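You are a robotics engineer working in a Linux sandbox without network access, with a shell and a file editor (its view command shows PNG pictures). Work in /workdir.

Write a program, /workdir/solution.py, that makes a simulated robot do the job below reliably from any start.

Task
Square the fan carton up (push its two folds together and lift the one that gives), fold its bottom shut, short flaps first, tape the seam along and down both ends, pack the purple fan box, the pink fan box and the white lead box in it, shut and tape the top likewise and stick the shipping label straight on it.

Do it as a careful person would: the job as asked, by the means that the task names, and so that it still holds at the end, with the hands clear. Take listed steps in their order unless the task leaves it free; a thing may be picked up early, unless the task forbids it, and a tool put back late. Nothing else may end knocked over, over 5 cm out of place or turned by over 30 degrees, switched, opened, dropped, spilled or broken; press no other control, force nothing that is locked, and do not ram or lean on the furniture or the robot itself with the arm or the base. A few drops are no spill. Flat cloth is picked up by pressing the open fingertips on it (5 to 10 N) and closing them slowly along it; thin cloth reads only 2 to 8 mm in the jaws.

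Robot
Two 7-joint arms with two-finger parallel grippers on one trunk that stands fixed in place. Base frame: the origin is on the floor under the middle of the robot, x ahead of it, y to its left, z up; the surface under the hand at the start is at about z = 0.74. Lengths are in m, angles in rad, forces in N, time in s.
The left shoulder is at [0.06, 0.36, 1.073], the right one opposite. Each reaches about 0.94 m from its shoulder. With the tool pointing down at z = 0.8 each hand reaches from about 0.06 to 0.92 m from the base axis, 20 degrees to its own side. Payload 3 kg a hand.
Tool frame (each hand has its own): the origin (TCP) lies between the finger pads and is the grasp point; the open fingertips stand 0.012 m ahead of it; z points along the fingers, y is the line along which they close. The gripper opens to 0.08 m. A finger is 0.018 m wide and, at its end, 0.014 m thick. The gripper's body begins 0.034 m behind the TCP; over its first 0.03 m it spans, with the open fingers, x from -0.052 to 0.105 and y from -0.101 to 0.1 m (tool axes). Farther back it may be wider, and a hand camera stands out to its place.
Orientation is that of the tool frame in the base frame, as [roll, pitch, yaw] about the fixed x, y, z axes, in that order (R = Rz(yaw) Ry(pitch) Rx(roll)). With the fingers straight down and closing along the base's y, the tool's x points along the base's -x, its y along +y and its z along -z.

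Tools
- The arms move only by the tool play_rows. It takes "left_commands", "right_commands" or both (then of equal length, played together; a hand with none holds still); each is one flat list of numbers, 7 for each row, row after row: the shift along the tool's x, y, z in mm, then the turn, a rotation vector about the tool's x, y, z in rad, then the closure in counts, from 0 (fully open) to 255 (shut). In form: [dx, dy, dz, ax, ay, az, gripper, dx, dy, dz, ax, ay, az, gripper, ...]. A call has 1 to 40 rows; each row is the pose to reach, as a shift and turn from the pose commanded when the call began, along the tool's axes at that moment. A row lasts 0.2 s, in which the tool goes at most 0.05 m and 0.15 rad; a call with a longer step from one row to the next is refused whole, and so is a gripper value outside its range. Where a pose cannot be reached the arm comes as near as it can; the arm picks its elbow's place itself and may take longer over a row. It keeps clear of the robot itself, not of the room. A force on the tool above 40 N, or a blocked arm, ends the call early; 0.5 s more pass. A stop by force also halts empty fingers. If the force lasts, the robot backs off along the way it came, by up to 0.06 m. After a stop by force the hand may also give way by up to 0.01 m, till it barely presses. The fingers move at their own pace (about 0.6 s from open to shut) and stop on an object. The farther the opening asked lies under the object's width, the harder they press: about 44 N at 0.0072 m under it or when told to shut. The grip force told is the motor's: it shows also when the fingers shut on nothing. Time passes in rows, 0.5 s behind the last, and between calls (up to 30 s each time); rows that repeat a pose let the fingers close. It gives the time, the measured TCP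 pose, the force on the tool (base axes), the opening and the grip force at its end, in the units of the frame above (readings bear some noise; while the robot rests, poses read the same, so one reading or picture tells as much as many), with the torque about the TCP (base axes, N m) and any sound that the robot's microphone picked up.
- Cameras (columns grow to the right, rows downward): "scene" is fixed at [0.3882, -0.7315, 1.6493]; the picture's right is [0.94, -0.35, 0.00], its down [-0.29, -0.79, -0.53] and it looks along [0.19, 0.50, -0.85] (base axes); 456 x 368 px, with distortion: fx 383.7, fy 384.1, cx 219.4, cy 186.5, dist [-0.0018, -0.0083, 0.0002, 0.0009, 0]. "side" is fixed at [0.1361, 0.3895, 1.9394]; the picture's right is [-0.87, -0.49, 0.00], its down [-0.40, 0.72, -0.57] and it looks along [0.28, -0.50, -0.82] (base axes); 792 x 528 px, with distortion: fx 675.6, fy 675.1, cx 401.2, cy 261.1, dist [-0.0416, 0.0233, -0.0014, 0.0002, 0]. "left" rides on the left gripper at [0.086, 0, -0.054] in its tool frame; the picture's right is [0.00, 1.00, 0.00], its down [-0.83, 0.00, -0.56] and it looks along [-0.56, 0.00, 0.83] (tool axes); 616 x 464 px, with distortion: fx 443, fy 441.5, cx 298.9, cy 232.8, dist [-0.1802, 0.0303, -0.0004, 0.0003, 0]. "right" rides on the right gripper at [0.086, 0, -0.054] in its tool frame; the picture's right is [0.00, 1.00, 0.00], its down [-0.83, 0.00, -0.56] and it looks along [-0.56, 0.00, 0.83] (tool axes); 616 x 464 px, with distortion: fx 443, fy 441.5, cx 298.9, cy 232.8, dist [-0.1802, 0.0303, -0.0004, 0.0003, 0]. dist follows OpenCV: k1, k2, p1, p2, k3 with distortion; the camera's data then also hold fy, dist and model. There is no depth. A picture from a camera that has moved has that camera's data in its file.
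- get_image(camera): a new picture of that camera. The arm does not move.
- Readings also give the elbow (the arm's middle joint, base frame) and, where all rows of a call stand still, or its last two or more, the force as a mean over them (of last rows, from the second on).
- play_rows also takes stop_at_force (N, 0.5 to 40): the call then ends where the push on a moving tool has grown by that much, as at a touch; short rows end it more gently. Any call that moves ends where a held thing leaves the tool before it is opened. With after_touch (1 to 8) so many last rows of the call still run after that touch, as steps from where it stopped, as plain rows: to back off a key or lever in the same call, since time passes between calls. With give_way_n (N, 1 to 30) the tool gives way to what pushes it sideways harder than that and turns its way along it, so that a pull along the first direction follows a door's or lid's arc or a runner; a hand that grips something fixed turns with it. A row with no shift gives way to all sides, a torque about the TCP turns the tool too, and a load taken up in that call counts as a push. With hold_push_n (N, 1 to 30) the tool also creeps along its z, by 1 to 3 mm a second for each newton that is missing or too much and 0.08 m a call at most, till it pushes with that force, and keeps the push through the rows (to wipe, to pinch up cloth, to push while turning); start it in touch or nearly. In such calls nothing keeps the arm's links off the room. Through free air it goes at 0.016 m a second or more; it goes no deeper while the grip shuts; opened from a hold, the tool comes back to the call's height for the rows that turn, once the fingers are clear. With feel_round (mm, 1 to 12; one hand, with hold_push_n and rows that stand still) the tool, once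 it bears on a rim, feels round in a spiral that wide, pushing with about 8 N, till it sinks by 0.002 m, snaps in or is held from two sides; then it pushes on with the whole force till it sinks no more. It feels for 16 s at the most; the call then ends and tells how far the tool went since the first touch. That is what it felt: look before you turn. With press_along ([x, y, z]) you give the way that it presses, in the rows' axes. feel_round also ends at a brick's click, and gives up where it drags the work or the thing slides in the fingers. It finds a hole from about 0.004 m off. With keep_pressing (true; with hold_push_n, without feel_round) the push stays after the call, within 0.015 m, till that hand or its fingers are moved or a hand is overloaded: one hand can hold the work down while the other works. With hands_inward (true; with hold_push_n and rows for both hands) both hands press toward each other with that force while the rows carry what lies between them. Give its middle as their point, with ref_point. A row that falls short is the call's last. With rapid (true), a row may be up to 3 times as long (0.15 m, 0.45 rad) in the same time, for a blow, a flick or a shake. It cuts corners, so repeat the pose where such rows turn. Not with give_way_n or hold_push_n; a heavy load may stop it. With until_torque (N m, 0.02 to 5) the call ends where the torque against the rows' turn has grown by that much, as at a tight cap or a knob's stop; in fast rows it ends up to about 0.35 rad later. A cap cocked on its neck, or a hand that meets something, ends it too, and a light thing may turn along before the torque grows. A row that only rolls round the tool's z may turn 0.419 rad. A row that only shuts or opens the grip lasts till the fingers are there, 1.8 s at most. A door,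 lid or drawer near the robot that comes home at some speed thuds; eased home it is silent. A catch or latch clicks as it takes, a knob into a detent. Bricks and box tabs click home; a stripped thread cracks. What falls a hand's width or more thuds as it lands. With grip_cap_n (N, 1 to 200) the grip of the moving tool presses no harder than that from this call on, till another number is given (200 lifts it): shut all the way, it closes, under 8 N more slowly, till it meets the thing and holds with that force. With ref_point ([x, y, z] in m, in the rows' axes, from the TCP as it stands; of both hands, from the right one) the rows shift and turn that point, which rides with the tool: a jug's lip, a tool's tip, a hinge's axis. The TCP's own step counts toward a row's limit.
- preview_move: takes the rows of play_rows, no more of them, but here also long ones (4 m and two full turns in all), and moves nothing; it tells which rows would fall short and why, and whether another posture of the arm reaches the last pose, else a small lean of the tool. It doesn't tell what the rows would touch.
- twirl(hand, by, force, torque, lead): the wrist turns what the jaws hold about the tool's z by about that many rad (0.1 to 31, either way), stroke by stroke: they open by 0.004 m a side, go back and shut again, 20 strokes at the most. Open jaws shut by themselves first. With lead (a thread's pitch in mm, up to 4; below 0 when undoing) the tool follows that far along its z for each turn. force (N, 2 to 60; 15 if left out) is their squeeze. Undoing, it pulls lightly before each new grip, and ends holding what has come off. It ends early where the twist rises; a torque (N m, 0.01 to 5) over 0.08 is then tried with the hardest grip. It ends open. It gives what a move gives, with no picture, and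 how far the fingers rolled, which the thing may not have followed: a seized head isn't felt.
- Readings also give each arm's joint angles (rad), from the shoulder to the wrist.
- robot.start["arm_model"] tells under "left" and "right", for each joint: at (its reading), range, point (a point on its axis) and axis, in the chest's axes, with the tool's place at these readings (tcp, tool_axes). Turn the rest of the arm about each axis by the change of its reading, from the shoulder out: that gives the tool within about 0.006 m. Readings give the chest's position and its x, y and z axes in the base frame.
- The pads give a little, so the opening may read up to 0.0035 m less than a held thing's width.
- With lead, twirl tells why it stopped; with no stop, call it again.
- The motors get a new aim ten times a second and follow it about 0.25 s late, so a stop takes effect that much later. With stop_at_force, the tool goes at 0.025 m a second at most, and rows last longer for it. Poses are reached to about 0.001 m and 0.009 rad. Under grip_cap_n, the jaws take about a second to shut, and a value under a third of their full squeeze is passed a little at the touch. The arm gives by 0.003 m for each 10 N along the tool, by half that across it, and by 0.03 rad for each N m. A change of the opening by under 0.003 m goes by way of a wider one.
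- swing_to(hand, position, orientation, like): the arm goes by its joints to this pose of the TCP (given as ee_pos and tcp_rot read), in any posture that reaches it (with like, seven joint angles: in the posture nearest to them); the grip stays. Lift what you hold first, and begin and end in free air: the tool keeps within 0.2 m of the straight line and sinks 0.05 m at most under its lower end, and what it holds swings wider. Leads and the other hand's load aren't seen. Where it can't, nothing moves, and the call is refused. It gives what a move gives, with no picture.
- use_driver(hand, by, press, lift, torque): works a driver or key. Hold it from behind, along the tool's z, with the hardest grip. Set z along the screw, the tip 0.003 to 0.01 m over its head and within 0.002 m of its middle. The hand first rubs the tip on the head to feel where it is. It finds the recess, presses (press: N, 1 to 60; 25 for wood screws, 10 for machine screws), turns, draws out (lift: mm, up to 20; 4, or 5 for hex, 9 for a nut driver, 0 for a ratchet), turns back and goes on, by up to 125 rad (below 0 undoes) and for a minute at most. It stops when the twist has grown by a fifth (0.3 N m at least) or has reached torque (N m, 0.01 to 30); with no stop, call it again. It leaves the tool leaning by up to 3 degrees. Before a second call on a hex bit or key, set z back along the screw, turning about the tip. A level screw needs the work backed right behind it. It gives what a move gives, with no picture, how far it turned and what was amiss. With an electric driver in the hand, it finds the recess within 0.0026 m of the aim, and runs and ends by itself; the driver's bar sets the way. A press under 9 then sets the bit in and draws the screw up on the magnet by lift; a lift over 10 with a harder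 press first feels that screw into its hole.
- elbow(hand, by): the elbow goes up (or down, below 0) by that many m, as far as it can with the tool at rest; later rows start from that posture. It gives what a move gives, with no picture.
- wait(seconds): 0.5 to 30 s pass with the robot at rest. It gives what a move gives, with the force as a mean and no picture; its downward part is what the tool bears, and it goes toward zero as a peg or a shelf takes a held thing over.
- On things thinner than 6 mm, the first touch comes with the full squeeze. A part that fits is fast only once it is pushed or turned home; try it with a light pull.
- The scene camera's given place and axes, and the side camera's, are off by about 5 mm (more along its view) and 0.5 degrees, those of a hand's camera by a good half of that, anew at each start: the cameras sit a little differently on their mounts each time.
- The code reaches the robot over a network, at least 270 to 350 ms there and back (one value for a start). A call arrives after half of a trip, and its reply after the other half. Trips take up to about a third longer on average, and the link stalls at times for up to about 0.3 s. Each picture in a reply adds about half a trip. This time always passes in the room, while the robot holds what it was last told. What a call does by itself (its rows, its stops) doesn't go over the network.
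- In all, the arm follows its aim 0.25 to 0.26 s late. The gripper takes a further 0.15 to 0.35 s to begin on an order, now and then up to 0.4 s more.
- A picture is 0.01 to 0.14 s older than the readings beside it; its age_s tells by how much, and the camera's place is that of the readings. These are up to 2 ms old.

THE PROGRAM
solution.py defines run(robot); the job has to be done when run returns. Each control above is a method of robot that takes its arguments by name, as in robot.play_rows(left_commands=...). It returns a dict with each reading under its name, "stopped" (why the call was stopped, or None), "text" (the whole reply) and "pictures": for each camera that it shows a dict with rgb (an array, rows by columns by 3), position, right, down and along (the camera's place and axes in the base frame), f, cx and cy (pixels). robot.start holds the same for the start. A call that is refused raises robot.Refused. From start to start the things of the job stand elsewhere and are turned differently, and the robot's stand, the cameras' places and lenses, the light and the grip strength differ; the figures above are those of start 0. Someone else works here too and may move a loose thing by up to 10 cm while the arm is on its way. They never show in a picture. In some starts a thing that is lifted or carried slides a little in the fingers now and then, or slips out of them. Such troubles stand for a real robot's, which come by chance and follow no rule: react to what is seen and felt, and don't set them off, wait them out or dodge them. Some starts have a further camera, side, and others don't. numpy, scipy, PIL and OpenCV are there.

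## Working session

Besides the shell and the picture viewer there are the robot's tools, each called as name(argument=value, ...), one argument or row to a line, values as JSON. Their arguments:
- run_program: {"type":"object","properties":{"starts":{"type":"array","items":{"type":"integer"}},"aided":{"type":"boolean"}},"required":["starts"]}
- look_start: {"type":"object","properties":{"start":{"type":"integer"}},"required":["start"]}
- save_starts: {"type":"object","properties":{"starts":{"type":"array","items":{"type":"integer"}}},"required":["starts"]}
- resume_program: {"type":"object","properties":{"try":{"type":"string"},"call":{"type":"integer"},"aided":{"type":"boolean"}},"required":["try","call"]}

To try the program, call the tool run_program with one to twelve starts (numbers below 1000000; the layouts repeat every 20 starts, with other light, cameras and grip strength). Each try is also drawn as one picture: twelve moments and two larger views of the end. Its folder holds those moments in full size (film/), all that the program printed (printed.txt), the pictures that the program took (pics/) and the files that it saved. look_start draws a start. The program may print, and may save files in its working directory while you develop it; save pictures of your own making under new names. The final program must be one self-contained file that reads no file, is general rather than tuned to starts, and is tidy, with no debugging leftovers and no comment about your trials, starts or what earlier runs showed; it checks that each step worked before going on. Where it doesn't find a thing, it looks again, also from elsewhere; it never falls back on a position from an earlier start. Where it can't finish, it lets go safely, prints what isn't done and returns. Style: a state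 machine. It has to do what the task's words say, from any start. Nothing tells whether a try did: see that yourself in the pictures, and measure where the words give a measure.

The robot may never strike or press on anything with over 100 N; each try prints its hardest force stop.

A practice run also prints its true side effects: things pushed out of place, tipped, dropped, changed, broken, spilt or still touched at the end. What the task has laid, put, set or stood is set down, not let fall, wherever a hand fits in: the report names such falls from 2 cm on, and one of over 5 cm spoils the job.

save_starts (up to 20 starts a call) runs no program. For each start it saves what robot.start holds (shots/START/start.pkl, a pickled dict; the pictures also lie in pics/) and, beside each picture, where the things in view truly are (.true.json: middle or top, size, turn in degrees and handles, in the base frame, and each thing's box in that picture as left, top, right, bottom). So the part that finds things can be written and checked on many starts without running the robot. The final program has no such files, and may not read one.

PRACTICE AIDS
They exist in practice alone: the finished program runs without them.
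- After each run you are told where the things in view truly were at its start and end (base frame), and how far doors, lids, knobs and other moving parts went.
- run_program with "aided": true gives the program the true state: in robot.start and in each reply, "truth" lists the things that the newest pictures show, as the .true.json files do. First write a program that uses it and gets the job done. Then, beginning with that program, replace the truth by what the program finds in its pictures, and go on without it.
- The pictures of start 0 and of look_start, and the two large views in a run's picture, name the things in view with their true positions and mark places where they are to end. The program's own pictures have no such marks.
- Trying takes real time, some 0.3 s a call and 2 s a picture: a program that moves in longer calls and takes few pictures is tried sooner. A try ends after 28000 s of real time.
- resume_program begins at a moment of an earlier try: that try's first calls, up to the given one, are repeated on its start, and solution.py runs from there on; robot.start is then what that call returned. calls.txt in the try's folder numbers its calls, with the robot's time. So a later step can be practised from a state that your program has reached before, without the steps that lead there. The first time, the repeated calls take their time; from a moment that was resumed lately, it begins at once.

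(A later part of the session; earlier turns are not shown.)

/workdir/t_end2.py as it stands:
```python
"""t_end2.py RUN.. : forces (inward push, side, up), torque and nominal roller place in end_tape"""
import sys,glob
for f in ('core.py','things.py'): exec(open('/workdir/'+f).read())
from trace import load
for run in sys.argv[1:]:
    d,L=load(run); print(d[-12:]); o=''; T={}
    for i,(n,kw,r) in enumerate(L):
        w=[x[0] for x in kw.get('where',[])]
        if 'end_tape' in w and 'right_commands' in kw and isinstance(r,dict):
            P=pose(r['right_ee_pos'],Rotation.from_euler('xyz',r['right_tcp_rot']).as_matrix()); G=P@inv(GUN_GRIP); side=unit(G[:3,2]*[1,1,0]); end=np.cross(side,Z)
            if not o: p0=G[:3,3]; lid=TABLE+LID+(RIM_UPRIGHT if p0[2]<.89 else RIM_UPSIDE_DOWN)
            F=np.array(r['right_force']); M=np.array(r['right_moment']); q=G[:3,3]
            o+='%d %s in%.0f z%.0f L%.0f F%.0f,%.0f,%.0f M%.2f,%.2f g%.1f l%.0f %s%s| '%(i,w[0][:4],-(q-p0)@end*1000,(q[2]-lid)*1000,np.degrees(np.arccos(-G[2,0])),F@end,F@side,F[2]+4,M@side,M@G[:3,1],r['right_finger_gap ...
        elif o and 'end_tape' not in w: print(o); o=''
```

run_program(
  starts=[304,309,301,215,318,317],
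  aided=true,
)

```text
start 304: the program ran to its end; ended at 1390 s after 667 calls; force stops 0; side effects: none; picture: runs/058_start304/film.png
truly, at the start (base frame, m): purple fan box middle [0.404, 0.074, 0.778], turned -90.0 degrees; fan carton inside top [0.403, -0.12, 0.843], turned -90.0 degrees; pink fan box middle [0.361, 0.295, 0.778], turned -160.0 degrees; white lead box middle [0.529, 0.243, 0.76], turned -3.0 degrees; shipping label middle [0.568, 0.11, 0.815], turned -90.0 degrees; label feeder middle [0.594, 0.11, 0.777], turned -90.0 degrees; red scrap tray middle [0.548, 0.425, 0.755], turned -90.0 degrees; new impeller middle [0.423, 0.465, 0.752], turned -90.0 degrees; fan carton back wall middle [0.448, -0.32, 0.753], turned to 178.0 degrees (shut 90.0, open 0.0); fan carton back top flap middle [0.549, -0.32, 0.753], turned to 0.0 degrees (shut 90.0, open 0.0); fan carton left wall middle [0.448, -0.1, 0.749], turned to 2.0 degrees (shut 90.0, open 0.0); fan carton left top flap middle [0.545, -0.1, 0.749], turned to 0.0 degrees (shut 90.0, open 0.0); fan carton front top flap middle [0.549, -0.12, 0.742], turned to 0.0 degrees (shut 90.0, open 0.0); fan carton right wall middle [0.448, -0.34, 0.745], turned to 2.0 degrees (shut 90.0, open 0.0); fan carton right top flap middle [0.545, -0.34, 0.745], turned to -0.0 degrees (shut 90.0, open 0.0); fan carton back bottom flap middle [0.347, -0.32, 0.753], turned to 0.0 degrees (shut 90.0, open 0.0)
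truly, at the end (base frame, m): fan carton middle [0.298, 0.005, 0.792], turned 61.0 degrees; shipping label middle [0.568, 0.11, 0.815], turned -90.0 degrees; fan carton right top flap middle [0.425, 0.02, 0.839], turned to 89.8 degrees (shut 90.0, open 0.0); red scrap tray middle [0.548, 0.425, 0.755], turned -90.0 degrees; fan carton right wall middle [0.448, 0.065, 0.792], turned to 88.2 degrees (shut 90.0, open 0.0); new impeller middle [0.423, 0.465, 0.752], turned -90.0 degrees; label feeder middle [0.594, 0.11, 0.777], turned -90.0 degrees; red tape gun middle [0.452, -0.563, 0.769], turned 10.0 degrees; fan carton front top flap middle [0.343, -0.019, 0.843], turned to 90.0 degrees (shut 90.0, open 0.0)
truly, parts that move: fan carton back wall turns from 90 (shut) to 0 (open) degrees: 178 at the start, 45 to 178 on the way, 91.8 at the end; fan carton back top flap turns from 90 (shut) to 0 (open) degrees: 0 at the start, -16.7 to 90.2 on the way, 88.5 at the end; fan carton left wall turns from 90 (shut) to 0 (open) degrees: 2 at the start, 2 to 135 on the way, 88.2 at the end; fan carton left top flap turns from 90 (shut) to 0 (open) degrees: 0 at the start, -0.1 to 96.5 on the way, 89.8 at the end; fan carton front top flap turns from 90 (shut) to 0 (open) degrees: 0 at the start, -1 to 90.2 on the way, 90 at the end; fan carton right wall turns from 90 (shut) to 0 (open) degrees: 2 at the start, 2 to 135 on the way, 88.2 at the end; fan carton right top flap turns from 90 (shut) to 0 (open) degrees: -0 at the start, -0.1 to 95.1 on the way, 89.8 at the end; fan carton back bottom flap turns from 90 (shut) to 0 (open) degrees: 0 at the start, -17.2 to 90.2 on the way, 90 at the end
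#107    pivot 0.0
#187    taped True
#248    inside True
#278    inside True
#300    inside True
#360   start_tape failed: a move was cut short: stopped in row 9 (right hand): the held thing left the tool; the commanded pose is now the measured one
#372    gun_attitude overturned
#397    gun_attitude upright
#414    pivot 1.8
#468 sweep [  0.3858  -0.0455 240.1579  92.491 ] -66
#492 -18 -66 0 w-7 3/0 8/-2 11/3 14/3 14/1
#504 -12 -66 0 w-8 4/1 8/-2 14/4 17/5 16/3
#516 -8 -66 0 w-10 4/-0 11/-1 18/6 27/14
#528 -4 -66 0 w-10 4/1 13/3 14/2 24/12
#540 0 -66 0 w-12 5/1 1/2 1/8 6/12 1/10
#548 -20 -66 3 w-9 4/1 8/-2 14/4 16/4 16/3
#559 -20 -66 -3 w-9 4/2 8/-2 14/4 14/3 19/6
#570 -20 -66 6 w-8 3/0 10/-1 17/5 17/4 18/6
#583 -20 -66 -6 w-10 4/2 9/-1 15/3 17/4 18/5
#595 -12 -66 3 w-11 4/0 9/-0 19/8
#605 -12 -66 -3 w-10 2/0 10/-0 16/6 28/15
#613 -18 -48 0 w-9 2/1 6/0 8/2 9/2 9/2
#624 -12 -48 0 w-9 3/0 8/0 8/2 10/2 8/2
#632 -4 -48 0 w-11 3/1 8/7 21/26
#663    taped True
#667 Not done: stick the label on.

start 309: the program ran to its end; ended at 1318 s after 616 calls; force stops 0; side effects: none; picture: runs/058_start309/film.png
truly, at the start (base frame, m): fan carton middle [0.487, -0.208, 0.742], turned -88.0 degrees; purple fan box middle [0.495, 0.035, 0.778], turned -87.0 degrees; fan carton inside top [0.442, -0.21, 0.843], turned -88.0 degrees; pink fan box middle [0.57, 0.172, 0.778], turned -108.0 degrees; white lead box middle [0.435, -0.042, 0.76], turned -85.0 degrees; shipping label middle [0.662, 0.004, 0.815], turned -89.0 degrees; label feeder middle [0.688, 0.005, 0.777], turned -89.0 degrees; fan carton left wall middle [0.486, -0.188, 0.749], turned to 2.0 degrees (shut 90.0, open 0.0); fan carton left top flap middle [0.584, -0.185, 0.749],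 turned to 0.0 degrees (shut 90.0, open 0.0); fan carton front top flap middle [0.588, -0.205, 0.742], turned to 0.0 degrees (shut 90.0, open 0.0); fan carton back wall middle [0.494, -0.408, 0.753], turned to 178.0 degrees (shut 90.0, open 0.0); fan carton back top flap middle [0.595, -0.404, 0.753], turned to 0.0 degrees (shut 90.0, open 0.0); red scrap tray middle [0.648, 0.325, 0.755], turned -90.0 degrees; fan carton left bottom flap middle [0.389, -0.192, 0.749], turned to 0.0 degrees (shut 90.0, open 0.0); new impeller middle [0.523, 0.365, 0.752], turned -90.0 degrees; fan carton front bottom flap middle [0.386, -0.212, 0.742], turned to 0.0 degrees (shut 90.0, open 0.0)
truly, at the end (base frame, m): fan carton middle [0.492, -0.126, 0.792], turned 21.0 degrees; shipping label middle [0.662, 0.004, 0.815], turned -89.0 degrees; new impeller middle [0.523, 0.365, 0.752], turned -90.0 degrees; broken impeller middle [0.443, 0.445, 0.752], turned -90.0 degrees; red scrap tray middle [0.648, 0.325, 0.755], turned -90.0 degrees; fan carton back top flap middle [0.554, -0.266, 0.844], turned to 88.5 degrees (shut 90.0, open 0.0); fan carton left top flap middle [0.465, -0.244, 0.839], turned to 89.8 degrees (shut 90.0, open 0.0); fan carton back wall middle [0.572, -0.314, 0.792], turned to 91.9 degrees (shut 90.0, open 0.0)
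truly, parts that move: fan carton left wall turns from 90 (shut) to 0 (open) degrees: 2 at the start, 2 to 135 on the way, 88.1 at the end; fan carton left top flap turns from 90 (shut) to 0 (open) degrees: 0 at the start, 0 to 95.8 on the way, 89.8 at the end; fan carton front top flap turns from 90 (shut) to 0 (open) degrees: 0 at the start, -1 to 90.2 on the way, 90 at the end; fan carton back wall turns from 90 (shut) to 0 (open) degrees: 178 at the start, 45 to 178 on the way, 91.9 at the end; fan carton back top flap turns from 90 (shut) to 0 (open) degrees: 0 at the start, -17.6 to 90.2 on the way, 88.5 at the end; fan carton left bottom flap turns from 90 (shut) to 0 (open) degrees: 0 at the start, 0 to 95.5 on the way, 89.8 at the end; fan carton front bottom flap turns from 90 (shut) to 0 (open) degrees: 0 at the start, -0.4 to 90.2 on the way, 90 at the end; fan carton back bottom flap turns from 90 (shut) to 0 (open) degrees: 0 at the start, -17.2 to 90.2 on the way, 90 at the end
#123    pivot -1.2
#199    taped True
#260    inside True
#290    inside True
#312    inside True
#381    pivot -0.7
#427 sweep [  0.5269  -0.2215 200.5716  93.8232] -60
#446 -18 -60 0 w-5 3/-0 8/-0 9/2 10/1 11/2
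#460 -12 -60 0 w-7 2/0 8/-0 8/2 11/2 11/2
#468 -8 -60 0 w-7 3/0 7/-1 19/11
#479 -4 -60 0 w-8 3/-1 7/-0 14/6 20/12
#490 0 -60 0 w-11 4/0 8/3 20/15
#497 -20 -60 3 w-8 4/0 8/0 11/4 11/4 10/3
#508 -20 -60 -3 w-8 3/-0 9/1 11/3 11/3 10/3
#519 -20 -60 6 w-8 2/0 8/0 10/2 9/2 11/4
#529 -20 -60 -6 w-8 2/-1 7/-0 12/4 10/3 11/3
#539 -12 -60 3 w-8 3/0 7/1 10/3 12/4 9/2
#550 -12 -60 -3 w-8 3/0 8/-0 10/2 10/3 10/3
#563 -18 -48 0 w-9 2/-0 6/-1 7/2 8/2 8/2
#573 -12 -48 0 w-9 2/-0 4/-0 7/1 8/2 6/2
#581 -4 -48 0 w-10 2/0 7/2 19/19
#612    taped True
#616 Not done: stick the label on.

start 301: the program ran to its end; ended at 1522 s after 745 calls; force stops 0; side effects: none; picture: runs/058_start301/film.png
truly, at the start (base frame, m): fan carton middle [0.39, -0.078, 0.742], turned -78.0 degrees; purple fan box middle [0.338, 0.208, 0.778], turned -99.0 degrees; fan carton inside top [0.346, -0.087, 0.844], turned -78.0 degrees; pink fan box middle [0.422, 0.315, 0.778], turned -102.0 degrees; white lead box middle [0.312, 0.112, 0.76], turned -103.0 degrees; shipping label middle [0.54, 0.139, 0.815], turned -84.0 degrees; leaflet middle [0.73, -0.244, 0.873], turned -87.0 degrees; fan carton back top flap middle [0.531, -0.252, 0.753], turned to 0.0 degrees (shut 90.0, open 0.0); fan carton back wall middle [0.432, -0.274, 0.753], turned to 178.0 degrees (shut 90.0, open 0.0); label feeder middle [0.566, 0.142, 0.777], turned -84.0 degrees; fan carton front top flap middle [0.489, -0.057, 0.742], turned to 0.0 degrees (shut 90.0, open 0.0); fan carton left top flap middle [0.481, -0.038, 0.749], turned to 0.0 degrees (shut 90.0, open 0.0); red scrap tray middle [0.498, 0.475, 0.755], turned -90.0 degrees; new impeller middle [0.373, 0.515, 0.752], turned -90.0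 degrees; fan carton left wall middle [0.386, -0.058, 0.749], turned to 2.0 degrees (shut 90.0, open 0.0); fan carton back bottom flap middle [0.333, -0.295, 0.753], turned to 0.0 degrees (shut 90.0, open 0.0)
truly, at the end (base frame, m): fan carton middle [0.276, 0.008, 0.792], turned 62.0 degrees; shipping label middle [0.54, 0.139, 0.815], turned -84.0 degrees; label feeder middle [0.566, 0.142, 0.777], turned -84.0 degrees; fan carton right top flap middle [0.402, 0.024, 0.839], turned to 89.8 degrees (shut 90.0, open 0.0); fan carton right wall middle [0.425, 0.07, 0.792], turned to 88.1 degrees (shut 90.0, open 0.0); red scrap tray middle [0.498, 0.475, 0.755], turned -90.0 degrees; red tape gun middle [0.404, -0.468, 0.769], turned 17.0 degrees; new impeller middle [0.373, 0.515, 0.752], turned -90.0 degrees; fan carton front top flap middle [0.32, -0.016, 0.843], turned to 90.0 degrees (shut 90.0, open 0.0)
truly, parts that move: fan carton back top flap turns from 90 (shut) to 0 (open) degrees: 0 at the start, -16.6 to 90.2 on the way, 87.5 at the end; fan carton back wall turns from 90 (shut) to 0 (open) degrees: 178 at the start, 45 to 178 on the way, 91.9 at the end; fan carton front top flap turns from 90 (shut) to 0 (open) degrees: 0 at the start, -1.7 to 90.2 on the way, 90 at the end; fan carton left top flap turns from 90 (shut) to 0 (open) degrees: 0 at the start, 0 to 96.5 on the way, 89.8 at the end; fan carton left wall turns from 90 (shut) to 0 (open) degrees: 2 at the start, 2 to 135 on the way, 88.1 at the end; fan carton back bottom flap turns from 90 (shut) to 0 (open) degrees: 0 at the start, -19.6 to 90.2 on the way, 90 at the end; fan carton right wall turns from 90 (shut) to 0 (open) degrees: 2 at the start, 2 to 135 on the way, 88.1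 at the end; fan carton right top flap turns from 90 (shut) to 0 (open) degrees: -0 at the start, -0 to 95.1 on the way, 89.8 at the end
#119    pivot 1.4
#196    taped True
#257    inside True
#287    inside True
#329    inside True
#396    pivot 1.0
#437 JAM [  0.3653  -0.0387 241.4899  88.4396] [ -6.1 -15.9   6.3]
#509 sweep [  0.3653  -0.0387 241.4899  88.4396] -66
#528 -18 -66 0 w-3 4/1 4/-0 6/1 7/3 7/2
#548 -12 -66 0 w-9 2/1 6/2 7/2 9/3 7/2
#566 -8 -66 0 w-15 1/-1 6/1 8/2 6/1 7/2
#585 -4 -66 0 w-21 2/-0 7/0 7/2 7/2 7/2
#606 0 -66 0 w-29 2/1 6/1 9/3 7/1 8/3
#627 -20 -66 3 w-37 2/-0 7/1 8/2 8/2 9/3
#637 -20 -66 -3 w-36 3/0 6/1 8/3 8/2 8/2
#649 -20 -66 6 w-37 2/0 6/0 8/2 8/2 8/1
#658 -20 -66 -6 w-35 3/0 7/1 9/1 6/1 7/2
#673 -12 -66 3 w-39 2/1 7/1 8/2 10/3 8/3
#683 -12 -66 -3 w-37 3/1 7/2 8/2 10/3 9/2
#692 -18 -48 0 w-35 3/-0 6/-0 6/2 13/10 16/13
#700 -12 -48 0 w-32 3/1 4/1 6/1 6/2 12/7
#710 -4 -48 0 w-30 3/0 5/0 6/1 5/0 5/1
#741    taped True
#745 Not done: stick the label on.

start 215: the program ran to its end; ended at 1591 s after 753 calls; force stops 0; side effects: none; picture: runs/058_start215/film.png
truly, at the start (base frame, m): fan carton middle [0.498, -0.17, 0.742], turned -90.0 degrees; purple fan box middle [0.435, 0.088, 0.778], turned -90.0 degrees; fan carton inside top [0.453, -0.17, 0.843], turned -90.0 degrees; pink fan box middle [0.517, 0.217, 0.778], turned -98.0 degrees; white lead box middle [0.495, -0.009, 0.76], turned 96.0 degrees; shipping label middle [0.618, 0.06, 0.815], turned -90.0 degrees; fan carton back wall middle [0.498, -0.37, 0.753], turned to 178.0 degrees (shut 90.0, open 0.0); fan carton back top flap middle [0.599, -0.37, 0.753], turned to 0.0 degrees (shut 90.0, open 0.0); fan carton left wall middle [0.498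, -0.15, 0.749], turned to 2.0 degrees (shut 90.0, open 0.0); fan carton left top flap middle [0.595, -0.15, 0.749], turned to 0.0 degrees (shut 90.0, open 0.0); fan carton front top flap middle [0.599, -0.17, 0.742], turned to 0.0 degrees (shut 90.0, open 0.0); label feeder middle [0.644, 0.06, 0.777], turned -90.0 degrees; red scrap tray middle [0.598, 0.375, 0.755], turned -90.0 degrees; fan carton back bottom flap middle [0.397, -0.37, 0.753], turned to 0.0 degrees (shut 90.0, open 0.0); fan carton left bottom flap middle [0.401, -0.15, 0.749], turned to 0.0 degrees (shut 90.0, open 0.0); fan carton front bottom flap middle [0.397, -0.17, 0.742], turned to 0.0 degrees (shut 90.0, open 0.0)
truly, at the end (base frame, m): fan carton middle [0.379, -0.062, 0.792], turned 48.0 degrees; shipping label middle [0.618, 0.06, 0.815], turned -90.0 degrees; red tape gun middle [0.497, -0.625, 0.769], turned -12.0 degrees; fan carton back top flap middle [0.497, -0.159, 0.845], turned to 87.6 degrees (shut 90.0, open 0.0)
truly, parts that move: fan carton back wall turns from 90 (shut) to 0 (open) degrees: 178 at the start, 45 to 178 on the way, 91.9 at the end; fan carton back top flap turns from 90 (shut) to 0 (open) degrees: 0 at the start, -15.8 to 90.2 on the way, 87.6 at the end; fan carton left wall turns from 90 (shut) to 0 (open) degrees: 2 at the start, 2 to 135 on the way, 88.1 at the end; fan carton left top flap turns from 90 (shut) to 0 (open) degrees: 0 at the start, 0 to 97.4 on the way, 89.8 at the end; fan carton front top flap turns from 90 (shut) to 0 (open) degrees: 0 at the start, -0.9 to 90.2 on the way, 90.1 at the end; fan carton back bottom flap turns from 90 (shut) to 0 (open) degrees: 0 at the start, -18.1 to 90.2 on the way, 90 at the end; fan carton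 left bottom flap turns from 90 (shut) to 0 (open) degrees: 0 at the start, 0 to 95.3 on the way, 89.8 at the end; fan carton front bottom flap turns from 90 (shut) to 0 (open) degrees: 0 at the start, -0.5 to 90.2 on the way, 90 at the end
#121    pivot -0.6
#165 JAM [  0.5265  -0.1544 211.7483  86.2294] [-17.5 -11.9   6.2]
#227    taped True
#288    inside True
#318    inside True
#340    inside True
#409    pivot 0.0
#460 sweep [  0.454   -0.1311 226.7196  94.4647] -66
#486 -18 -66 0 w-10 4/0 5/0 10/3 5/1 8/2
#507 -12 -66 0 w-15 2/1 7/1 7/3 8/3 9/2
#526 -8 -66 0 w-22 3/0 5/0 8/3 8/3 7/4
#541 -4 -66 0 w-25 2/-1 4/0 7/0 4/1 7/2
#559 0 -66 0 w-32 2/0 3/-0 5/2 5/2 4/1
#580 -20 -66 3 w-40 2/1 3/0 5/1 5/0 4/1
#603 -20 -66 -3 w-50 2/-0 3/0 3/1 2/-1 3/0
#621 -20 -66 6 w-60 2/1 3/1 3/0 11/4 6/2
#644 -20 -66 -6 w-71 5/3 5/3 13/7 19/11
#669 -12 -66 3 w-81 4/2 5/3 13/8 23/14
#683 -12 -66 -3 w-84 4/3 8/5 16/10 27/18
#699 -18 -48 0 w-100 3/4 8/8 19/26
#708 -12 -48 0 w-103 2/2 6/-1 14/20
#718 -4 -48 0 w-105 3/1 7/-0 8/1 12/15 22/34
#749    taped True
#753 Not done: stick the label on.

start 318: the program ran to its end; ended at 1419 s after 666 calls; force stops 0; side effects: none; picture: runs/058_start318/film.png
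truly, at the start (base frame, m): fan carton middle [0.609, -0.168, 0.742], turned -99.0 degrees; purple fan box middle [0.529, 0.094, 0.778], turned -85.0 degrees; fan carton inside top [0.565, -0.161, 0.843], turned -99.0 degrees; pink fan box middle [0.525, 0.248, 0.778], turned 111.0 degrees; white lead box middle [0.631, 0.012, 0.76], turned -84.0 degrees; shipping label middle [0.759, 0.04, 0.815], turned -107.0 degrees; fan carton back bottom flap middle [0.478, -0.35, 0.753], turned to 0.0 degrees (shut 90.0, open 0.0); fan carton back wall middle [0.579, -0.365, 0.753], turned to 178.0 degrees (shut 90.0, open 0.0); fan carton right bottom flap middle [0.479, -0.37, 0.745], turned to -0.0 degrees (shut 90.0, open 0.0); fan carton front bottom flap middle [0.509, -0.152, 0.742], turned to 0.0 degrees (shut 90.0, open 0.0); fan carton left bottom flap middle [0.516, -0.133, 0.749], turned to 0.0 degrees (shut 90.0, open 0.0); fan carton left wall middle [0.612, -0.148, 0.749], turned to 2.0 degrees (shut 90.0, open 0.0); fan carton back top flap middle [0.679, -0.38, 0.753], turned to 0.0 degrees (shut 90.0, open 0.0); fan carton left top flap middle [0.708, -0.162, 0.749], turned to 0.0 degrees (shut 90.0, open 0.0); fan carton front top flap middle [0.709, -0.183, 0.742], turned to 0.0 degrees (shut 90.0, open 0.0); label feeder middle [0.784, 0.032, 0.777], turned -107.0 degrees
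truly, at the end (base frame, m): fan carton middle [0.501, -0.049, 0.792], turned 22.0 degrees; shipping label middle [0.759, 0.04, 0.815], turned -107.0 degrees; new impeller middle [0.573, 0.415, 0.752], turned -90.0 degrees; broken impeller middle [0.493, 0.495, 0.752], turned -90.0 degrees; fan carton back top flap middle [0.564, -0.189, 0.845], turned to 88.1 degrees (shut 90.0, open 0.0)
truly, parts that move: fan carton back bottom flap turns from 90 (shut) to 0 (open) degrees: 0 at the start, -17.9 to 90.2 on the way, 90 at the end; fan carton back wall turns from 90 (shut) to 0 (open) degrees: 178 at the start, 45 to 178 on the way, 91.9 at the end; fan carton right bottom flap turns from 90 (shut) to 0 (open) degrees: -0 at the start, -0 to 95.2 on the way, 89.8 at the end; fan carton front bottom flap turns from 90 (shut) to 0 (open) degrees: 0 at the start, -0.1 to 90.2 on the way, 90 at the end; fan carton left bottom flap turns from 90 (shut) to 0 (open) degrees: 0 at the start, 0 to 96 on the way, 89.8 at the end; fan carton left wall turns from 90 (shut) to 0 (open) degrees: 2 at the start, 2 to 135 on the way, 88.1 at the end; fan carton back top flap turns from 90 (shut) to 0 (open) degrees: 0 at the start, -18.1 to 90.2 on the way, 88.1 at the end; fan carton left top flap turns from 90 (shut) to 0 (open) degrees: 0 at the start, -0.7 to 95.7 on the way, 89.8 at the end
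#101   fetch_gun failed: a move was cut short: stopped in row 7 (right hand): the held thing left the tool; the commanded pose is now the measured one
#113    gun_attitude upright
#130    pivot -0.6
#210    taped True
#271    inside True
#301    inside True
#323    inside True
#390    pivot -0.8
#437 sweep [  0.5402  -0.1428 201.3529  93.9964] -66
#456 -18 -66 0 w-2 2/0 5/-0 7/3 7/2 9/2
#476 -12 -66 0 w-9 2/0 7/2 8/2 8/2 8/2
#495 -8 -66 0 w-15 4/1 7/2 6/2 6/2 7/2
#516 -4 -66 0 w-23 3/0 6/-0 7/2 8/2 7/2
#535 0 -66 0 w-29 2/1 7/1 8/2 8/3 9/2
#548 -20 -66 3 w-31 1/-0 6/1 7/2 9/3 7/1
#561 -20 -66 -3 w-31 2/-1 7/0 8/2 7/1 8/2
#570 -20 -66 6 w-29 3/-1 7/2 7/2 8/3 7/2
#581 -20 -66 -6 w-28 2/0 6/0 7/1 7/2 8/2
#595 -12 -66 3 w-30 1/-0 4/0 8/2 8/2 8/3
#608 -12 -66 -3 w-32 2/-1 7/0 9/2 6/1 8/2
#615 -18 -48 0 w-29 3/0 6/1 6/2 7/2 9/6
#623 -12 -48 0 w-26 4/2 5/-1 6/1 5/2 6/1
#631 -4 -48 0 w-25 3/-0 5/2 7/2 6/3 5/1
#662    taped True
#666 Not done: stick the label on.

start 317: the program ran to its end; ended at 581 s after 254 calls; force stops 1, the hardest at 41 N; side effects: none; picture: runs/058_start317/film.png
truly, at the start (base frame, m): fan carton middle [0.695, -0.16, 0.742], turned -83.0 degrees; purple fan box middle [0.652, 0.084, 0.778], turned -91.0 degrees; fan carton inside top [0.651, -0.165, 0.843], turned -83.0 degrees; pink fan box middle [0.638, 0.204, 0.778], turned 79.0 degrees; white lead box middle [0.663, 0.016, 0.76], turned -89.0 degrees; shipping label middle [0.828, 0.038, 0.815], turned -94.0 degrees; fan carton left bottom flap middle [0.596, -0.152, 0.749], turned to 0.0 degrees (shut 90.0, open 0.0); fan carton front bottom flap middle [0.594, -0.172, 0.742], turned to 0.0 degrees (shut 90.0, open 0.0); fan carton back bottom flap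 middle [0.62, -0.371, 0.753], turned to 0.0 degrees (shut 90.0, open 0.0); fan carton left wall middle [0.692, -0.14, 0.749], turned to 2.0 degrees (shut 90.0, open 0.0); label feeder middle [0.854, 0.036, 0.777], turned -94.0 degrees; fan carton back wall middle [0.72, -0.358, 0.753], turned to 178.0 degrees (shut 90.0, open 0.0); new impeller middle [0.673, 0.415, 0.752], turned -90.0 degrees; red scrap tray middle [0.798, 0.375, 0.755], turned -90.0 degrees; fan carton left top flap middle [0.789, -0.127, 0.749], turned to 0.0 degrees (shut 90.0, open 0.0); fan carton front top flap middle [0.795, -0.147, 0.742], turned to 0.0 degrees (shut 90.0, open 0.0)
truly, at the end (base frame, m): fan carton middle [0.611, -0.025, 0.891], turned -161.0 degrees; purple fan box middle [0.652, 0.084, 0.778], turned -91.0 degrees; fan carton inside top [0.644, -0.121, 0.936], turned -161.0 degrees; pink fan box middle [0.638, 0.204, 0.778], turned 79.0 degrees; white lead box middle [0.66, 0.026, 0.76], turned -78.0 degrees; shipping label middle [0.828, 0.038, 0.815], turned -94.0 degrees; fan carton back bottom flap middle [0.664, -0.18, 0.974], turned to 51.4 degrees (shut 90.0, open 0.0); fan carton right bottom flap middle [0.576, -0.145, 0.94], turned to 87.9 degrees (shut 90.0, open 0.0); fan carton right wall middle [0.528, -0.161, 0.891], turned to 89.8 degrees (shut 90.0, open 0.0); fan carton front bottom flap middle [0.624, -0.063, 0.973], turned to 52.0 degrees (shut 90.0, open 0.0); fan carton back wall middle [0.676, -0.218, 0.891], turned to 90.2 degrees (shut 90.0, open 0.0); new impeller middle [0.673, 0.415, 0.752], turned -90.0 degrees; broken impeller middle [0.593, 0.495, 0.752], turned -90.0 degrees
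truly, parts that move: fan carton left bottom flap turns from 90 (shut) to 0 (open) degrees: 0 at the start, 0 to 95.5 on the way, 87.9 at the end; fan carton front bottom flap turns from 90 (shut) to 0 (open) degrees: 0 at the start, -0.8 to 89.9 on the way, 52 at the end; fan carton back bottom flap turns from 90 (shut) to 0 (open) degrees: 0 at the start, -16.6 to 89.7 on the way, 51.4 at the end; fan carton left wall turns from 90 (shut) to 0 (open) degrees: 2 at the start, 2 to 135 on the way, 89.8 at the end; fan carton back wall turns from 90 (shut) to 0 (open) degrees: 178 at the start, 45 to 178 on the way, 90.2 at the end; fan carton left top flap turns from 90 (shut) to 0 (open) degrees: 0 at the start, 0 to 0 on the way, 0 at the end; fan carton front top flap turns from 90 (shut) to 0 (open) degrees: 0 at the start, -0.8 to 5.5 on the way, 0.6 at the end; fan carton back top flap turns from 90 (shut) to 0 (open) degrees: 0 at the start, -1.1 to 4.7 on the way, 2.7 at the end
#78   fold_long failed: a move was cut short: stopped in row 16 (right hand): the force on the tool passed its limit at 41 N (the readings are from after the stop); the commanded pose is now the measured one
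#101   fold_long failed: a move was cut short: out of reach
#124   fold_long failed: a move was cut short: out of reach
#147   fold_long failed: a move was cut short: out of reach
#170   fold_long failed: a move was cut short: out of reach
#193   fold_long failed: a move was cut short: out of reach
#216   fold_long failed: a move was cut short: out of reach
#239   fold_long failed: a move was cut short: out of reach
#254 Not done: shut and tape the bottom; pack the purple box; pack the pink box; pack the white box; shut and tape the top; stick the label on.
```

```bash
cd /workdir && export OMP_NUM_THREADS=1 && python3 t_end2.py 058_start318 | tr '|' '\n' | awk '$1>=425 && $1<=500' | awk 'NR%1==0' | tr '\n' '|' | cut -c1-4200; echo; python3 trace.py 058_start317 56 102 x q
```

```text
 425 feel in9 z-13 L66 F0,-1,-0 M-0.28,0.01 g21.9 l16 | 426 feel in9 z-13 L66 F0,0,-0 M-0.26,-0.05 g21.9 l15 | 427 feel in10 z-13 L66 F-0,-0,1 M-0.27,-0.02 g21.9 l15 | 428 feel in10 z-13 L66 F2,1,0 M-0.42,-0.08 g21.9 l14 | 429 roll in14 z-6 L68 F5,-0,-0 M-0.70,-0.04 g22.5 l15 r| 430 roll in15 z-11 L69 F6,-1,2 M-0.66,-0.15 g22.5 l15 | 431 roll in16 z-16 L69 F8,-1,1 M-0.68,-0.13 g23.0 l15 r| 432 roll in17 z-22 L70 F10,-1,2 M-0.69,-0.12 g22.8 l15 | 433 roll in17 z-28 L70 F8,-1,3 M-0.62,-0.11 g22.8 l14 | 434 roll in18 z-33 L70 F8,-0,2 M-0.65,-0.19 g23.0 l14 r| 435 roll in19 z-38 L71 F8,0,2 M-0.68,-0.12 g23.3 l14 | 436 roll in16 z-50 L36 F-0,-0,1 M-0.18,0.06 g24.1 l16 sr| 437 end_ in-20 z60 L10 F-0,-0,0 M-0.14,-0.02 g22.3 l15 s| 440 swee in-14 z1 L66 F0,-0,-0 M-0.23,0.00 g22.3 l17 | 441 feel in3 z-18 L66 F0,0,-0 M-0.25,-0.01 g22.3 l15 | 442 feel in4 z-18 L66 F0,0,0 M-0.25,-0.02 g22.3 l16 | 443 feel in5 z-18 L66 F-1,0,-1 M-0.24,-0.03 g22.3 l16 | 444 feel in5 z-18 L66 F1,1,1 M-0.25,0.02 g22.3 l16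 | 445 feel in5 z-18 L66 F0,-0,-1 M-0.29,-0.01 g22.3 l15 | 446 feel in7 z-18 L66 F0,-0,-0 M-0.26,-0.00 g22.3 l16 | 447 feel in8 z-18 L66 F1,-0,-0 M-0.29,0.01 g22.3 l15 | 448 feel in9 z-18 L66 F1,1,0 M-0.25,0.01 g22.3 l15 | 449 feel in10 z-18 L66 F0,-0,-1 M-0.27,-0.01 g22.3 l15 | 450 feel in11 z-18 L66 F-1,0,0 M-0.27,-0.00 g22.3 l16 | 451 feel in11 z-19 L66 F2,-0,0 M-0.34,-0.06 g22.3 l14 | 452 feel in11 z-19 L66 F2,0,0 M-0.47,-0.05 g22.3 l14 | 453 roll in16 z-11 L69 F5,-1,-0 M-0.71,-0.04 g22.9 l15 r| 454 roll in16 z-16 L69 F7,-0,3 M-0.52,-0.09 g22.9 l15 r| 455 roll in16 z-23 L69 F7,-0,2 M-0.65,-0.14 g22.9 l15 | 456 roll in17 z-29 L69 F9,-1,2 M-0.71,-0.04 g22.9 l15 | 457 swee in8 z-27 L70 F0,1,0 M-0.26,0.00 g22.9 l16 | 458 feel in7 z-12 L66 F0,-1,-0 M-0.25,-0.01 g22.9 l15 | 459 feel in8 z-12 L66 F1,0,-0 M-0.27,-0.06 g22.9 l15 | 460 feel in8 z-12 L66 F-0,1,2 M-0.25,-0.01 g22.9 l15 | 461 feel in9 z-12 L66 F0,0,1 M-0.25,-0.02 g22.9 l15 | 462 feel in10 z-13 L66 F0,-0,0 M-0.28,-0.03 g22.9 l15 | 463 feel in11 z-13 L66 F-1,-0,-0 M-0.28,0.02 g22.9 l15 | 464 feel in13 z-13 L66 F1,-1,0 M-0.29,0.02 g22.9 l15 | 465 feel in13 z-13 L66 F0,1,0 M-0.26,0.00 g22.9 l15 | 466 feel in13 z-13 L66 F-0,-0,0 M-0.27,-0.01 g22.9 l14 | 467 feel in14 z-13 L66 F-0,-0,0 M-0.25,0.05 g22.9 l16 | 468 feel in16 z-13 L66 F0,0,-0 M-0.25,-0.02 g22.9 l16 | 469 feel in16 z-13 L66 F0,-0,-1 M-0.26,0.02 g22.9 l15 | 470 feel in17 z-13 L66 F1,-0,0 M-0.36,-0.04 g22.9 l15 | 471 feel in17 z-13 L66 F1,-1,0 M-0.42,-0.08 g22.9 l15 | 472 feel in17 z-13 L65 F2,-0,0 M-0.51,-0.08 g22.9 l15 | 473 roll in21 z-6 L68 F7,-1,2 M-0.72,-0.05 g24.1 l14 | 474 roll in21 z-12 L69 F8,0,2 M-0.67,-0.10 g24.1 l15 | 475 roll in22 z-18 L69 F8,0,2 M-0.71,-0.07 g24.1 l14 | 476 roll in23 z-23 L69 F8,0,2 M-0.73,-0.04 g24.4 l14 r| 477 swee in14 z-21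 L70 F-1,-1,-1 M-0.25,-0.02 g24.4 l15 | 478 feel in13 z-8 L66 F-0,-1,-0 M-0.27,-0.01 g24.4 l15 | 479 feel in15 z-8 L66 F-0,-0,-0 M-0.22,0.00 g24.4 l16 | 480 feel in16 z-8 L66 F1,-0,0 M-0.26,0.00 g24.4 l15 | 481 feel in16 z-8 L66 F-1,-0,-0 M-0.28,0.01 g24.4 l14 | 482 feel in17 z-8 L66 F1,-0,-0 M-0.28,0.04 g24.4 l15 | 483 feel in18 z-8 L66 F-0,-1,-0 M-0.26,0.03 g24.4 l15 | 484 feel in19 z-8 L66 F0,0,0 M-0.26,0.02 g24.4 l14 | 485 feel in20 z-8 L66 F-1,-1,-0 M-0.24,0.04 g24.4 l15 | 486 feel in21 z-8 L66 F0,-0,-1 M-0.27,-0.02 g24.4 l16 | 487 feel in21 z-7 L66 F-0,0,0 M-0.27,0.01 g24.4 l15 | 488 feel in22 z-8 L66 F-0,1,-0 M-0.25,0.01 g24.4 l15 | 489 feel in23 z-8 L66 F0,0,-0 M-0.35,-0.02 g24.4 l14 | 490 feel in23 z-8 L66 F3,1,-0 M-0.44,-0.07 g24.4 l15 | 491 feel in23 z-9 L66 F4,-0,1 M-0.46,-0.07 g24.4 l14 | 492 roll in28 z-1 L69 F7,-1,2 M-0.77,-0.02 g25.1 l15 r| 493 roll in28 z-7 L69 F6,-1,2 M-0.67,-0.01 g25.1 l14 | 494 roll in29 z-13 L69 F6,0,2 M-0.77,-0.10 g25.3 l14 | 495 roll in29 z-20 L70 F7,-1,2 M-0.78,-0.08 g25.3 l14 r| 496 swee in21 z-17 L71 F-1,-1,-0 M-0.26,-0.01 g25.3 l16 | 497 feel in20 z-4 L66 F0,0,-0 M-0.24,0.00 g25.3 l14 | 498 feel in21 z-4 L66 F-1,-0,-1 M-0.24,-0.00 g25.3 l15 | 499 feel in22 z-4 L66 F-0,0,0 M-0.22,0.04 g25.3 l15 | 500 feel in23 z-4 L66 F-0,0,0 M-0.26,0.00 g25.3 l16 |

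57 prepare(left=[shifted(poke[0], Z *| L F-0,-0,1 g0 473,286,1122 q0.2,-0.5,-0.0,2.4,0.1,1.1,-0.8 R F-0,0,-0 g80 484,-452,1175 q-0.2,-0.4,-0.0,2.2,0.0,1.3,-1.4 | lw=89 c621,-41,891/-172/90 
58 swing prepare(left=[shifted(poke[0], Z *| R F-0,-0,-1 g80 530,-453,1179 q0.4,-0.5,-0.6,2.3,-0.2,1.1,1.4 
59 swing prepare(left=[shifted(poke[0], Z *| L F0,-0,1 g0 608,187,1240 q-0.7,-0.5,0.9,2.3,1.7,0.7,-3.1 
60 prepare(left=[shifted(poke[0], Z *| L F0,-1,1 g0 464,-68,1068 q-0.7,-0.9,1.6,2.3,2.4,0.3,-3.1 R F0,0,1 g80 724,-150,1072 q0.6,0.3,-0.3,1.7,0.1,0.9,1.7 
61 move(right=anchor, speed=0.1)| R F-0,0,-0 g80 738,-149,1022 q0.6,0.4,-0.3,1.7,0.1,0.8,1.7 
62 grip(right=0)| R F0,0,1 g3 738,-148,1023 q0.6,0.4,-0.3,1.7,0.1,0.8,1.7 | lbf=13 lw=88 c622,-42,892/-171/90 
63 move(left=poke[0])| L F-1,-0,-0 g0 470,-127,987 q-0.9,-1.1,1.8,2.1,2.6,0.4,-3.0 
64 move(left=poke, speed=0.05)| L F2,0,9 g0 532,-117,962 q-1.1,-1.2,1.8,2.0,2.6,0.3,-3.0 R F1,-0,3 g3 738,-148,1024 q0.6,0.4,-0.3,1.7,0.1,0.8,1.7 | ftf=3 lbf=13 lw=89 rbf=78 c625,-39,893/-172/90 
65 grip(right=WIDE_OPEN)| L F1,-0,8 g0 531,-117,962 q-1.1,-1.2,1.8,2.0,2.6,0.3,-3.0 R F-0,1,-1 g80 738,-148,1023 q0.6,0.4,-0.3,1.7,0.1,0.8,1.7 | ftf=3 lw=88 rbf=79 c624,-39,893/-172/90 
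66 move(right=rake, speed=0.07)| R F4,-0,7 g80 648,-158,946 q0.6,0.4,-0.3,1.9,0.2,0.9,1.7 | ftf=3 lbf=96 lw=88 rbf=95 c626,-39,891/-172/90 
67 move(left=drawn_back, right=leant,| L F0,-0,0 g0 484,-74,1097 q-0.8,-0.8,1.6,2.2,2.3,0.1,-3.0 R F0,-2,10 g80 649,-162,952 q0.4,0.4,-0.2,1.9,0.8,1.0,1.2 | bbf=-16 lbf=93 lw=88 rbf=92 c626,-38,891/-172/90 
68 prepare(left=poke, later=[*lifted,| L F1,-1,-0 g0 623,210,1239 q-0.7,-0.5,0.9,2.3,1.6,0.5,-3.0 R F1,-2,11 g80 649,-162,952 q0.4,0.4,-0.2,1.9,0.8,1.0,1.2 
69 swing prepare(left=poke, later=[*lifted,| L F-0,-0,-1 g0 476,173,1167 q-0.1,-0.5,0.3,2.4,0.8,1.2,-1.6 R F1,-2,9 g80 649,-162,951 q0.4,0.4,-0.2,1.9,0.8,1.0,1.2 
70 prepare(left=poke, later=[*lifted,| L F0,1,-0 g0 528,-16,1109 q0.0,-0.0,0.6,2.2,0.8,0.7,-1.4 R F1,-0,8 g80 649,-162,951 q0.4,0.4,-0.2,1.9,0.8,1.0,1.2 | bbf=-17 lbf=94 lw=88 rbf=93 c626,-38,891/-172/90 
71 move(left=poke[1], speed=0.12)| L F0,0,1 g0 531,-14,1020 q0.1,0.1,0.6,2.2,0.9,0.5,-1.6 R F-0,0,10 g80 649,-162,951 q0.4,0.4,-0.2,1.9,0.8,1.0,1.2 
72 move(left=poke[1:], speed=0.06)| L F0,2,4 g0 545,-112,962 q0.2,0.4,0.6,2.0,0.7,0.3,-1.4 R F-1,-1,8 g80 649,-161,950 q0.4,0.4,-0.2,1.9,0.8,1.0,1.2 | bbf=-12 btf=4 fbf=87 lbf=94 lw=88 rbf=93 c627,-48,891/-172/90 
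73 move(right=[drawn_out, shifted(dra| L F-1,1,5 g0 544,-113,961 q0.2,0.4,0.6,2.0,0.7,0.3,-1.4 R F1,1,-0 g80 652,-192,1081 q0.3,0.2,-0.2,1.8,0.7,1.2,1.3 | bbf=-6 btf=5 fbf=88 lbf=90 lw=89 rbf=90 c627,-50,891/-173/90 
74 prepare(right=rake, clear_of=[*lif| L F-1,2,4 g0 544,-113,961 q0.2,0.4,0.6,2.0,0.7,0.3,-1.4 R F1,-0,-0 g80 464,-353,1201 q0.2,-0.4,-0.3,2.2,0.4,1.5,1.3 
75 swing prepare(right=rake, clear_of=[*lif| L F-1,0,4 g0 544,-113,961 q0.2,0.4,0.6,2.0,0.7,0.3,-1.4 R F1,1,1 g80 464,-462,1174 q-1.0,-0.5,0.6,2.2,0.2,1.4,-0.6 | bbf=-6 btf=4 fbf=88 lbf=90 lw=89 rbf=90 c627,-50,891/-173/90 
76 prepare(right=rake, clear_of=[*lif| L F-1,1,5 g0 544,-113,961 q0.2,0.4,0.6,2.0,0.7,0.3,-1.4 R F1,0,1 g80 745,-240,1082 q-0.4,0.7,0.8,1.3,-0.5,1.5,0.3 | bbf=-6 btf=4 fbf=88 lbf=90 lw=89 rbf=90 c627,-49,891/-173/90 
77 move(right=rake[1], speed=0.15)| L F-0,-1,4 g0 545,-113,961 q0.2,0.4,0.6,2.0,0.7,0.3,-1.4 R F0,-1,-1 g80 747,-242,1032 q-0.4,0.7,0.8,1.3,-0.5,1.4,0.3 | bbf=-6 btf=4 fbf=88 lbf=90 lw=89 rbf=90 c627,-50,891/-173/90 
78 move(right=rake[1:], speed=0.07)| L F1,0,4 g0 545,-113,960 q0.2,0.4,0.6,2.0,0.7,0.3,-1.4 R F2,-4,2 g80 734,-130,998 q-0.2,0.8,0.8,1.3,-0.6,1.3,0.5 | bbf=28 btf=4 fbf=88 ftf=6 lbf=90 lw=89 rbf=90 c610,-19,891/-163/90 !!stopped in row 16 (right hand): the force on the tool passed its limit at 41 N (the readings are from after the stop); the commanded pose is now the measured one
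79 grip(**{hand: min(gap(hand) + 0.01| L F1,1,2 g16 546,-112,961 q0.2,0.4,0.6,2.0,0.7,0.3,-1.4 R F1,1,2 g80 733,-129,1002 q-0.2,0.8,0.8,1.3,-0.6,1.3,0.5 | bbf=22 btf=4 fbf=88 ftf=5 lbf=90 lw=88 rbf=90 c609,-16,891/-161/90 
80 retreat(*free)| L F-0,-1,0 g16 543,-92,994 q0.2,0.3,0.6,2.1,0.7,0.4,-1.4 R F-1,-0,-0 g80 734,-128,1039 q-0.2,0.7,0.8,1.3,-0.5,1.4,0.5 | bbf=18 btf=4 fbf=56 lbf=89 lw=89 rbf=87 c610,-20,891/-161/90 
81 retreat(*free)| L F-0,-0,0 g16 542,-93,1070 q0.2,0.2,0.6,2.0,0.7,0.5,-1.3 R F0,-1,0 g80 734,-128,1072 q-0.2,0.7,0.8,1.2,-0.5,1.5,0.4 | bbf=17 btf=4 fbf=50 lbf=89 lw=89 rbf=87 c610,-20,891/-161/90 
82 retreat(*free)| L F1,-0,1 g16 475,175,1165 q-0.0,-0.5,0.2,2.4,0.8,1.1,-1.6 R F-0,-2,1 g80 467,-478,1173 q-0.9,-0.5,0.5,2.2,0.2,1.4,-0.6 
83 prepare(**{hand: [p] for hand, p i| L F0,1,0 g16 476,175,1165 q-0.0,-0.5,0.2,2.4,0.8,1.1,-1.6 R F0,-1,-0 g80 468,-478,1173 q-0.9,-0.5,0.5,2.2,0.2,1.4,-0.6 
84 swing prepare(**{hand: [p] for hand, p i| R F0,-1,0 g80 484,-452,1173 q-0.2,-0.4,-0.0,2.2,0.0,1.3,-1.4 
85 swing prepare(**{hand: [p] for hand, p i| L F-0,0,-0 g16 471,286,1124 q0.2,-0.5,-0.0,2.4,0.1,1.1,-0.8 
86 prepare(**{hand: [p] for hand, p i| L F-1,1,-0 g16 499,32,1371 q0.3,0.0,0.3,1.2,0.0,1.8,-0.3 R F0,-0,0 g80 554,-316,1368 q-0.1,-0.1,0.2,1.4,0.1,1.8,-1.1 
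89 go_home('right')| R F-1,0,-0 g80 481,-450,1172 q-0.2,-0.4,-0.0,2.2,0.0,1.3,-1.4 
90 prepare(left=poke, later=[*lifted,| L F0,-0,0 g0 474,281,1122 q0.2,-0.5,0.0,2.4,0.1,1.1,-0.8 
91 swing prepare(left=poke, later=[*lifted,| L F0,1,-0 g0 499,179,1167 q0.3,-0.4,-0.0,2.4,0.7,0.9,-1.4 
92 prepare(left=poke, later=[*lifted,| L F0,0,0 g0 518,-19,1111 q0.4,-0.1,0.2,2.2,0.8,0.6,-1.2 
93 move(left=poke[1], speed=0.12)| L F-1,0,1 g0 518,-19,1018 q0.4,0.1,0.3,2.3,1.0,0.4,-1.4 
94 move(left=poke[1:], speed=0.06)| L F-2,0,5 g0 549,-110,959 q0.5,0.4,0.3,2.0,0.9,0.2,-1.3 | bbf=17 btf=3 fbf=90 lbf=90 lw=89 rbf=90 c611,-23,891/-161/90 
95 prepare(right=rake, clear_of=[*lif| L F-1,0,3 g0 549,-110,959 q0.5,0.4,0.3,2.0,0.9,0.2,-1.3 R F-1,0,-1 g80 481,-451,1173 q-0.2,-0.4,-0.0,2.2,0.0,1.3,-1.4 
96 swing prepare(right=rake, clear_of=[*lif| L F-1,2,4 g0 549,-110,959 q0.5,0.4,0.3,2.0,0.9,0.2,-1.3 R F-1,1,-1 g80 474,-462,1174 q-0.6,-0.4,0.3,2.2,0.1,1.4,-0.7 
97 prepare(right=rake, clear_of=[*lif| L F1,0,3 g0 549,-110,960 q0.5,0.4,0.3,2.0,0.9,0.2,-1.3 R F-0,-0,-0 g80 761,-195,1078 q-0.1,0.6,0.5,1.2,-0.3,1.4,0.0 
98 move(right=rake[1], speed=0.15)| L F-0,0,3 g0 549,-110,959 q0.5,0.4,0.3,2.0,0.9,0.2,-1.3 R F0,-0,0 g80 762,-193,1029 q-0.1,0.7,0.5,1.3,-0.3,1.3,0.0 
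99 move(right=rake[1:], speed=0.07)| L F1,-0,4 g0 549,-110,959 q0.5,0.4,0.3,2.0,0.9,0.2,-1.3 R F-1,2,3 g79 729,-83,958 q0.0,0.7,0.5,1.4,-0.4,1.2,0.2 | bbf=88 btf=3 fbf=90 lbf=90 lw=88 rbf=90 c610,-22,891/-160/90 
100 shift(right=-Z * 0.002, speed=0.02| L F2,-0,3 g0 549,-110,959 q0.5,0.4,0.3,2.0,0.9,0.2,-1.4 R F-1,0,6 g79 729,-83,957 q0.0,0.7,0.5,1.4,-0.4,1.2,0.2 | bbf=90 btf=3 fbf=90 lbf=90 lw=88 rbf=90 c610,-22,891/-160/90 
101 move(left=lifted)| L F-0,1,0 g0 561,-121,988 q0.7,0.4,0.1,2.0,0.6,0.2,-0.9 R F-1,0,8 g80 729,-83,958 q0.0,0.7,0.5,1.4,-0.4,1.2,0.2 | bbf=89 btf=3 fbf=88 lbf=90 lw=88 rbf=90 c611,-22,892/-160/90 !!left hand out of reach, approached as far as the arm can: row 4 (row 4: the arm would meet the other arm; short by 0.012 m and 0.157 rad)
102 grip(**{hand: min(gap(hand) + 0.01| L F0,0,-0 g16 561,-121,988 q0.7,0.4,0.1,2.0,0.6,0.2,-0.9 R F-1,-0,7 g80 729,-83,958 q0.0,0.7,0.5,1.4,-0.4,1.2,0.2 
```

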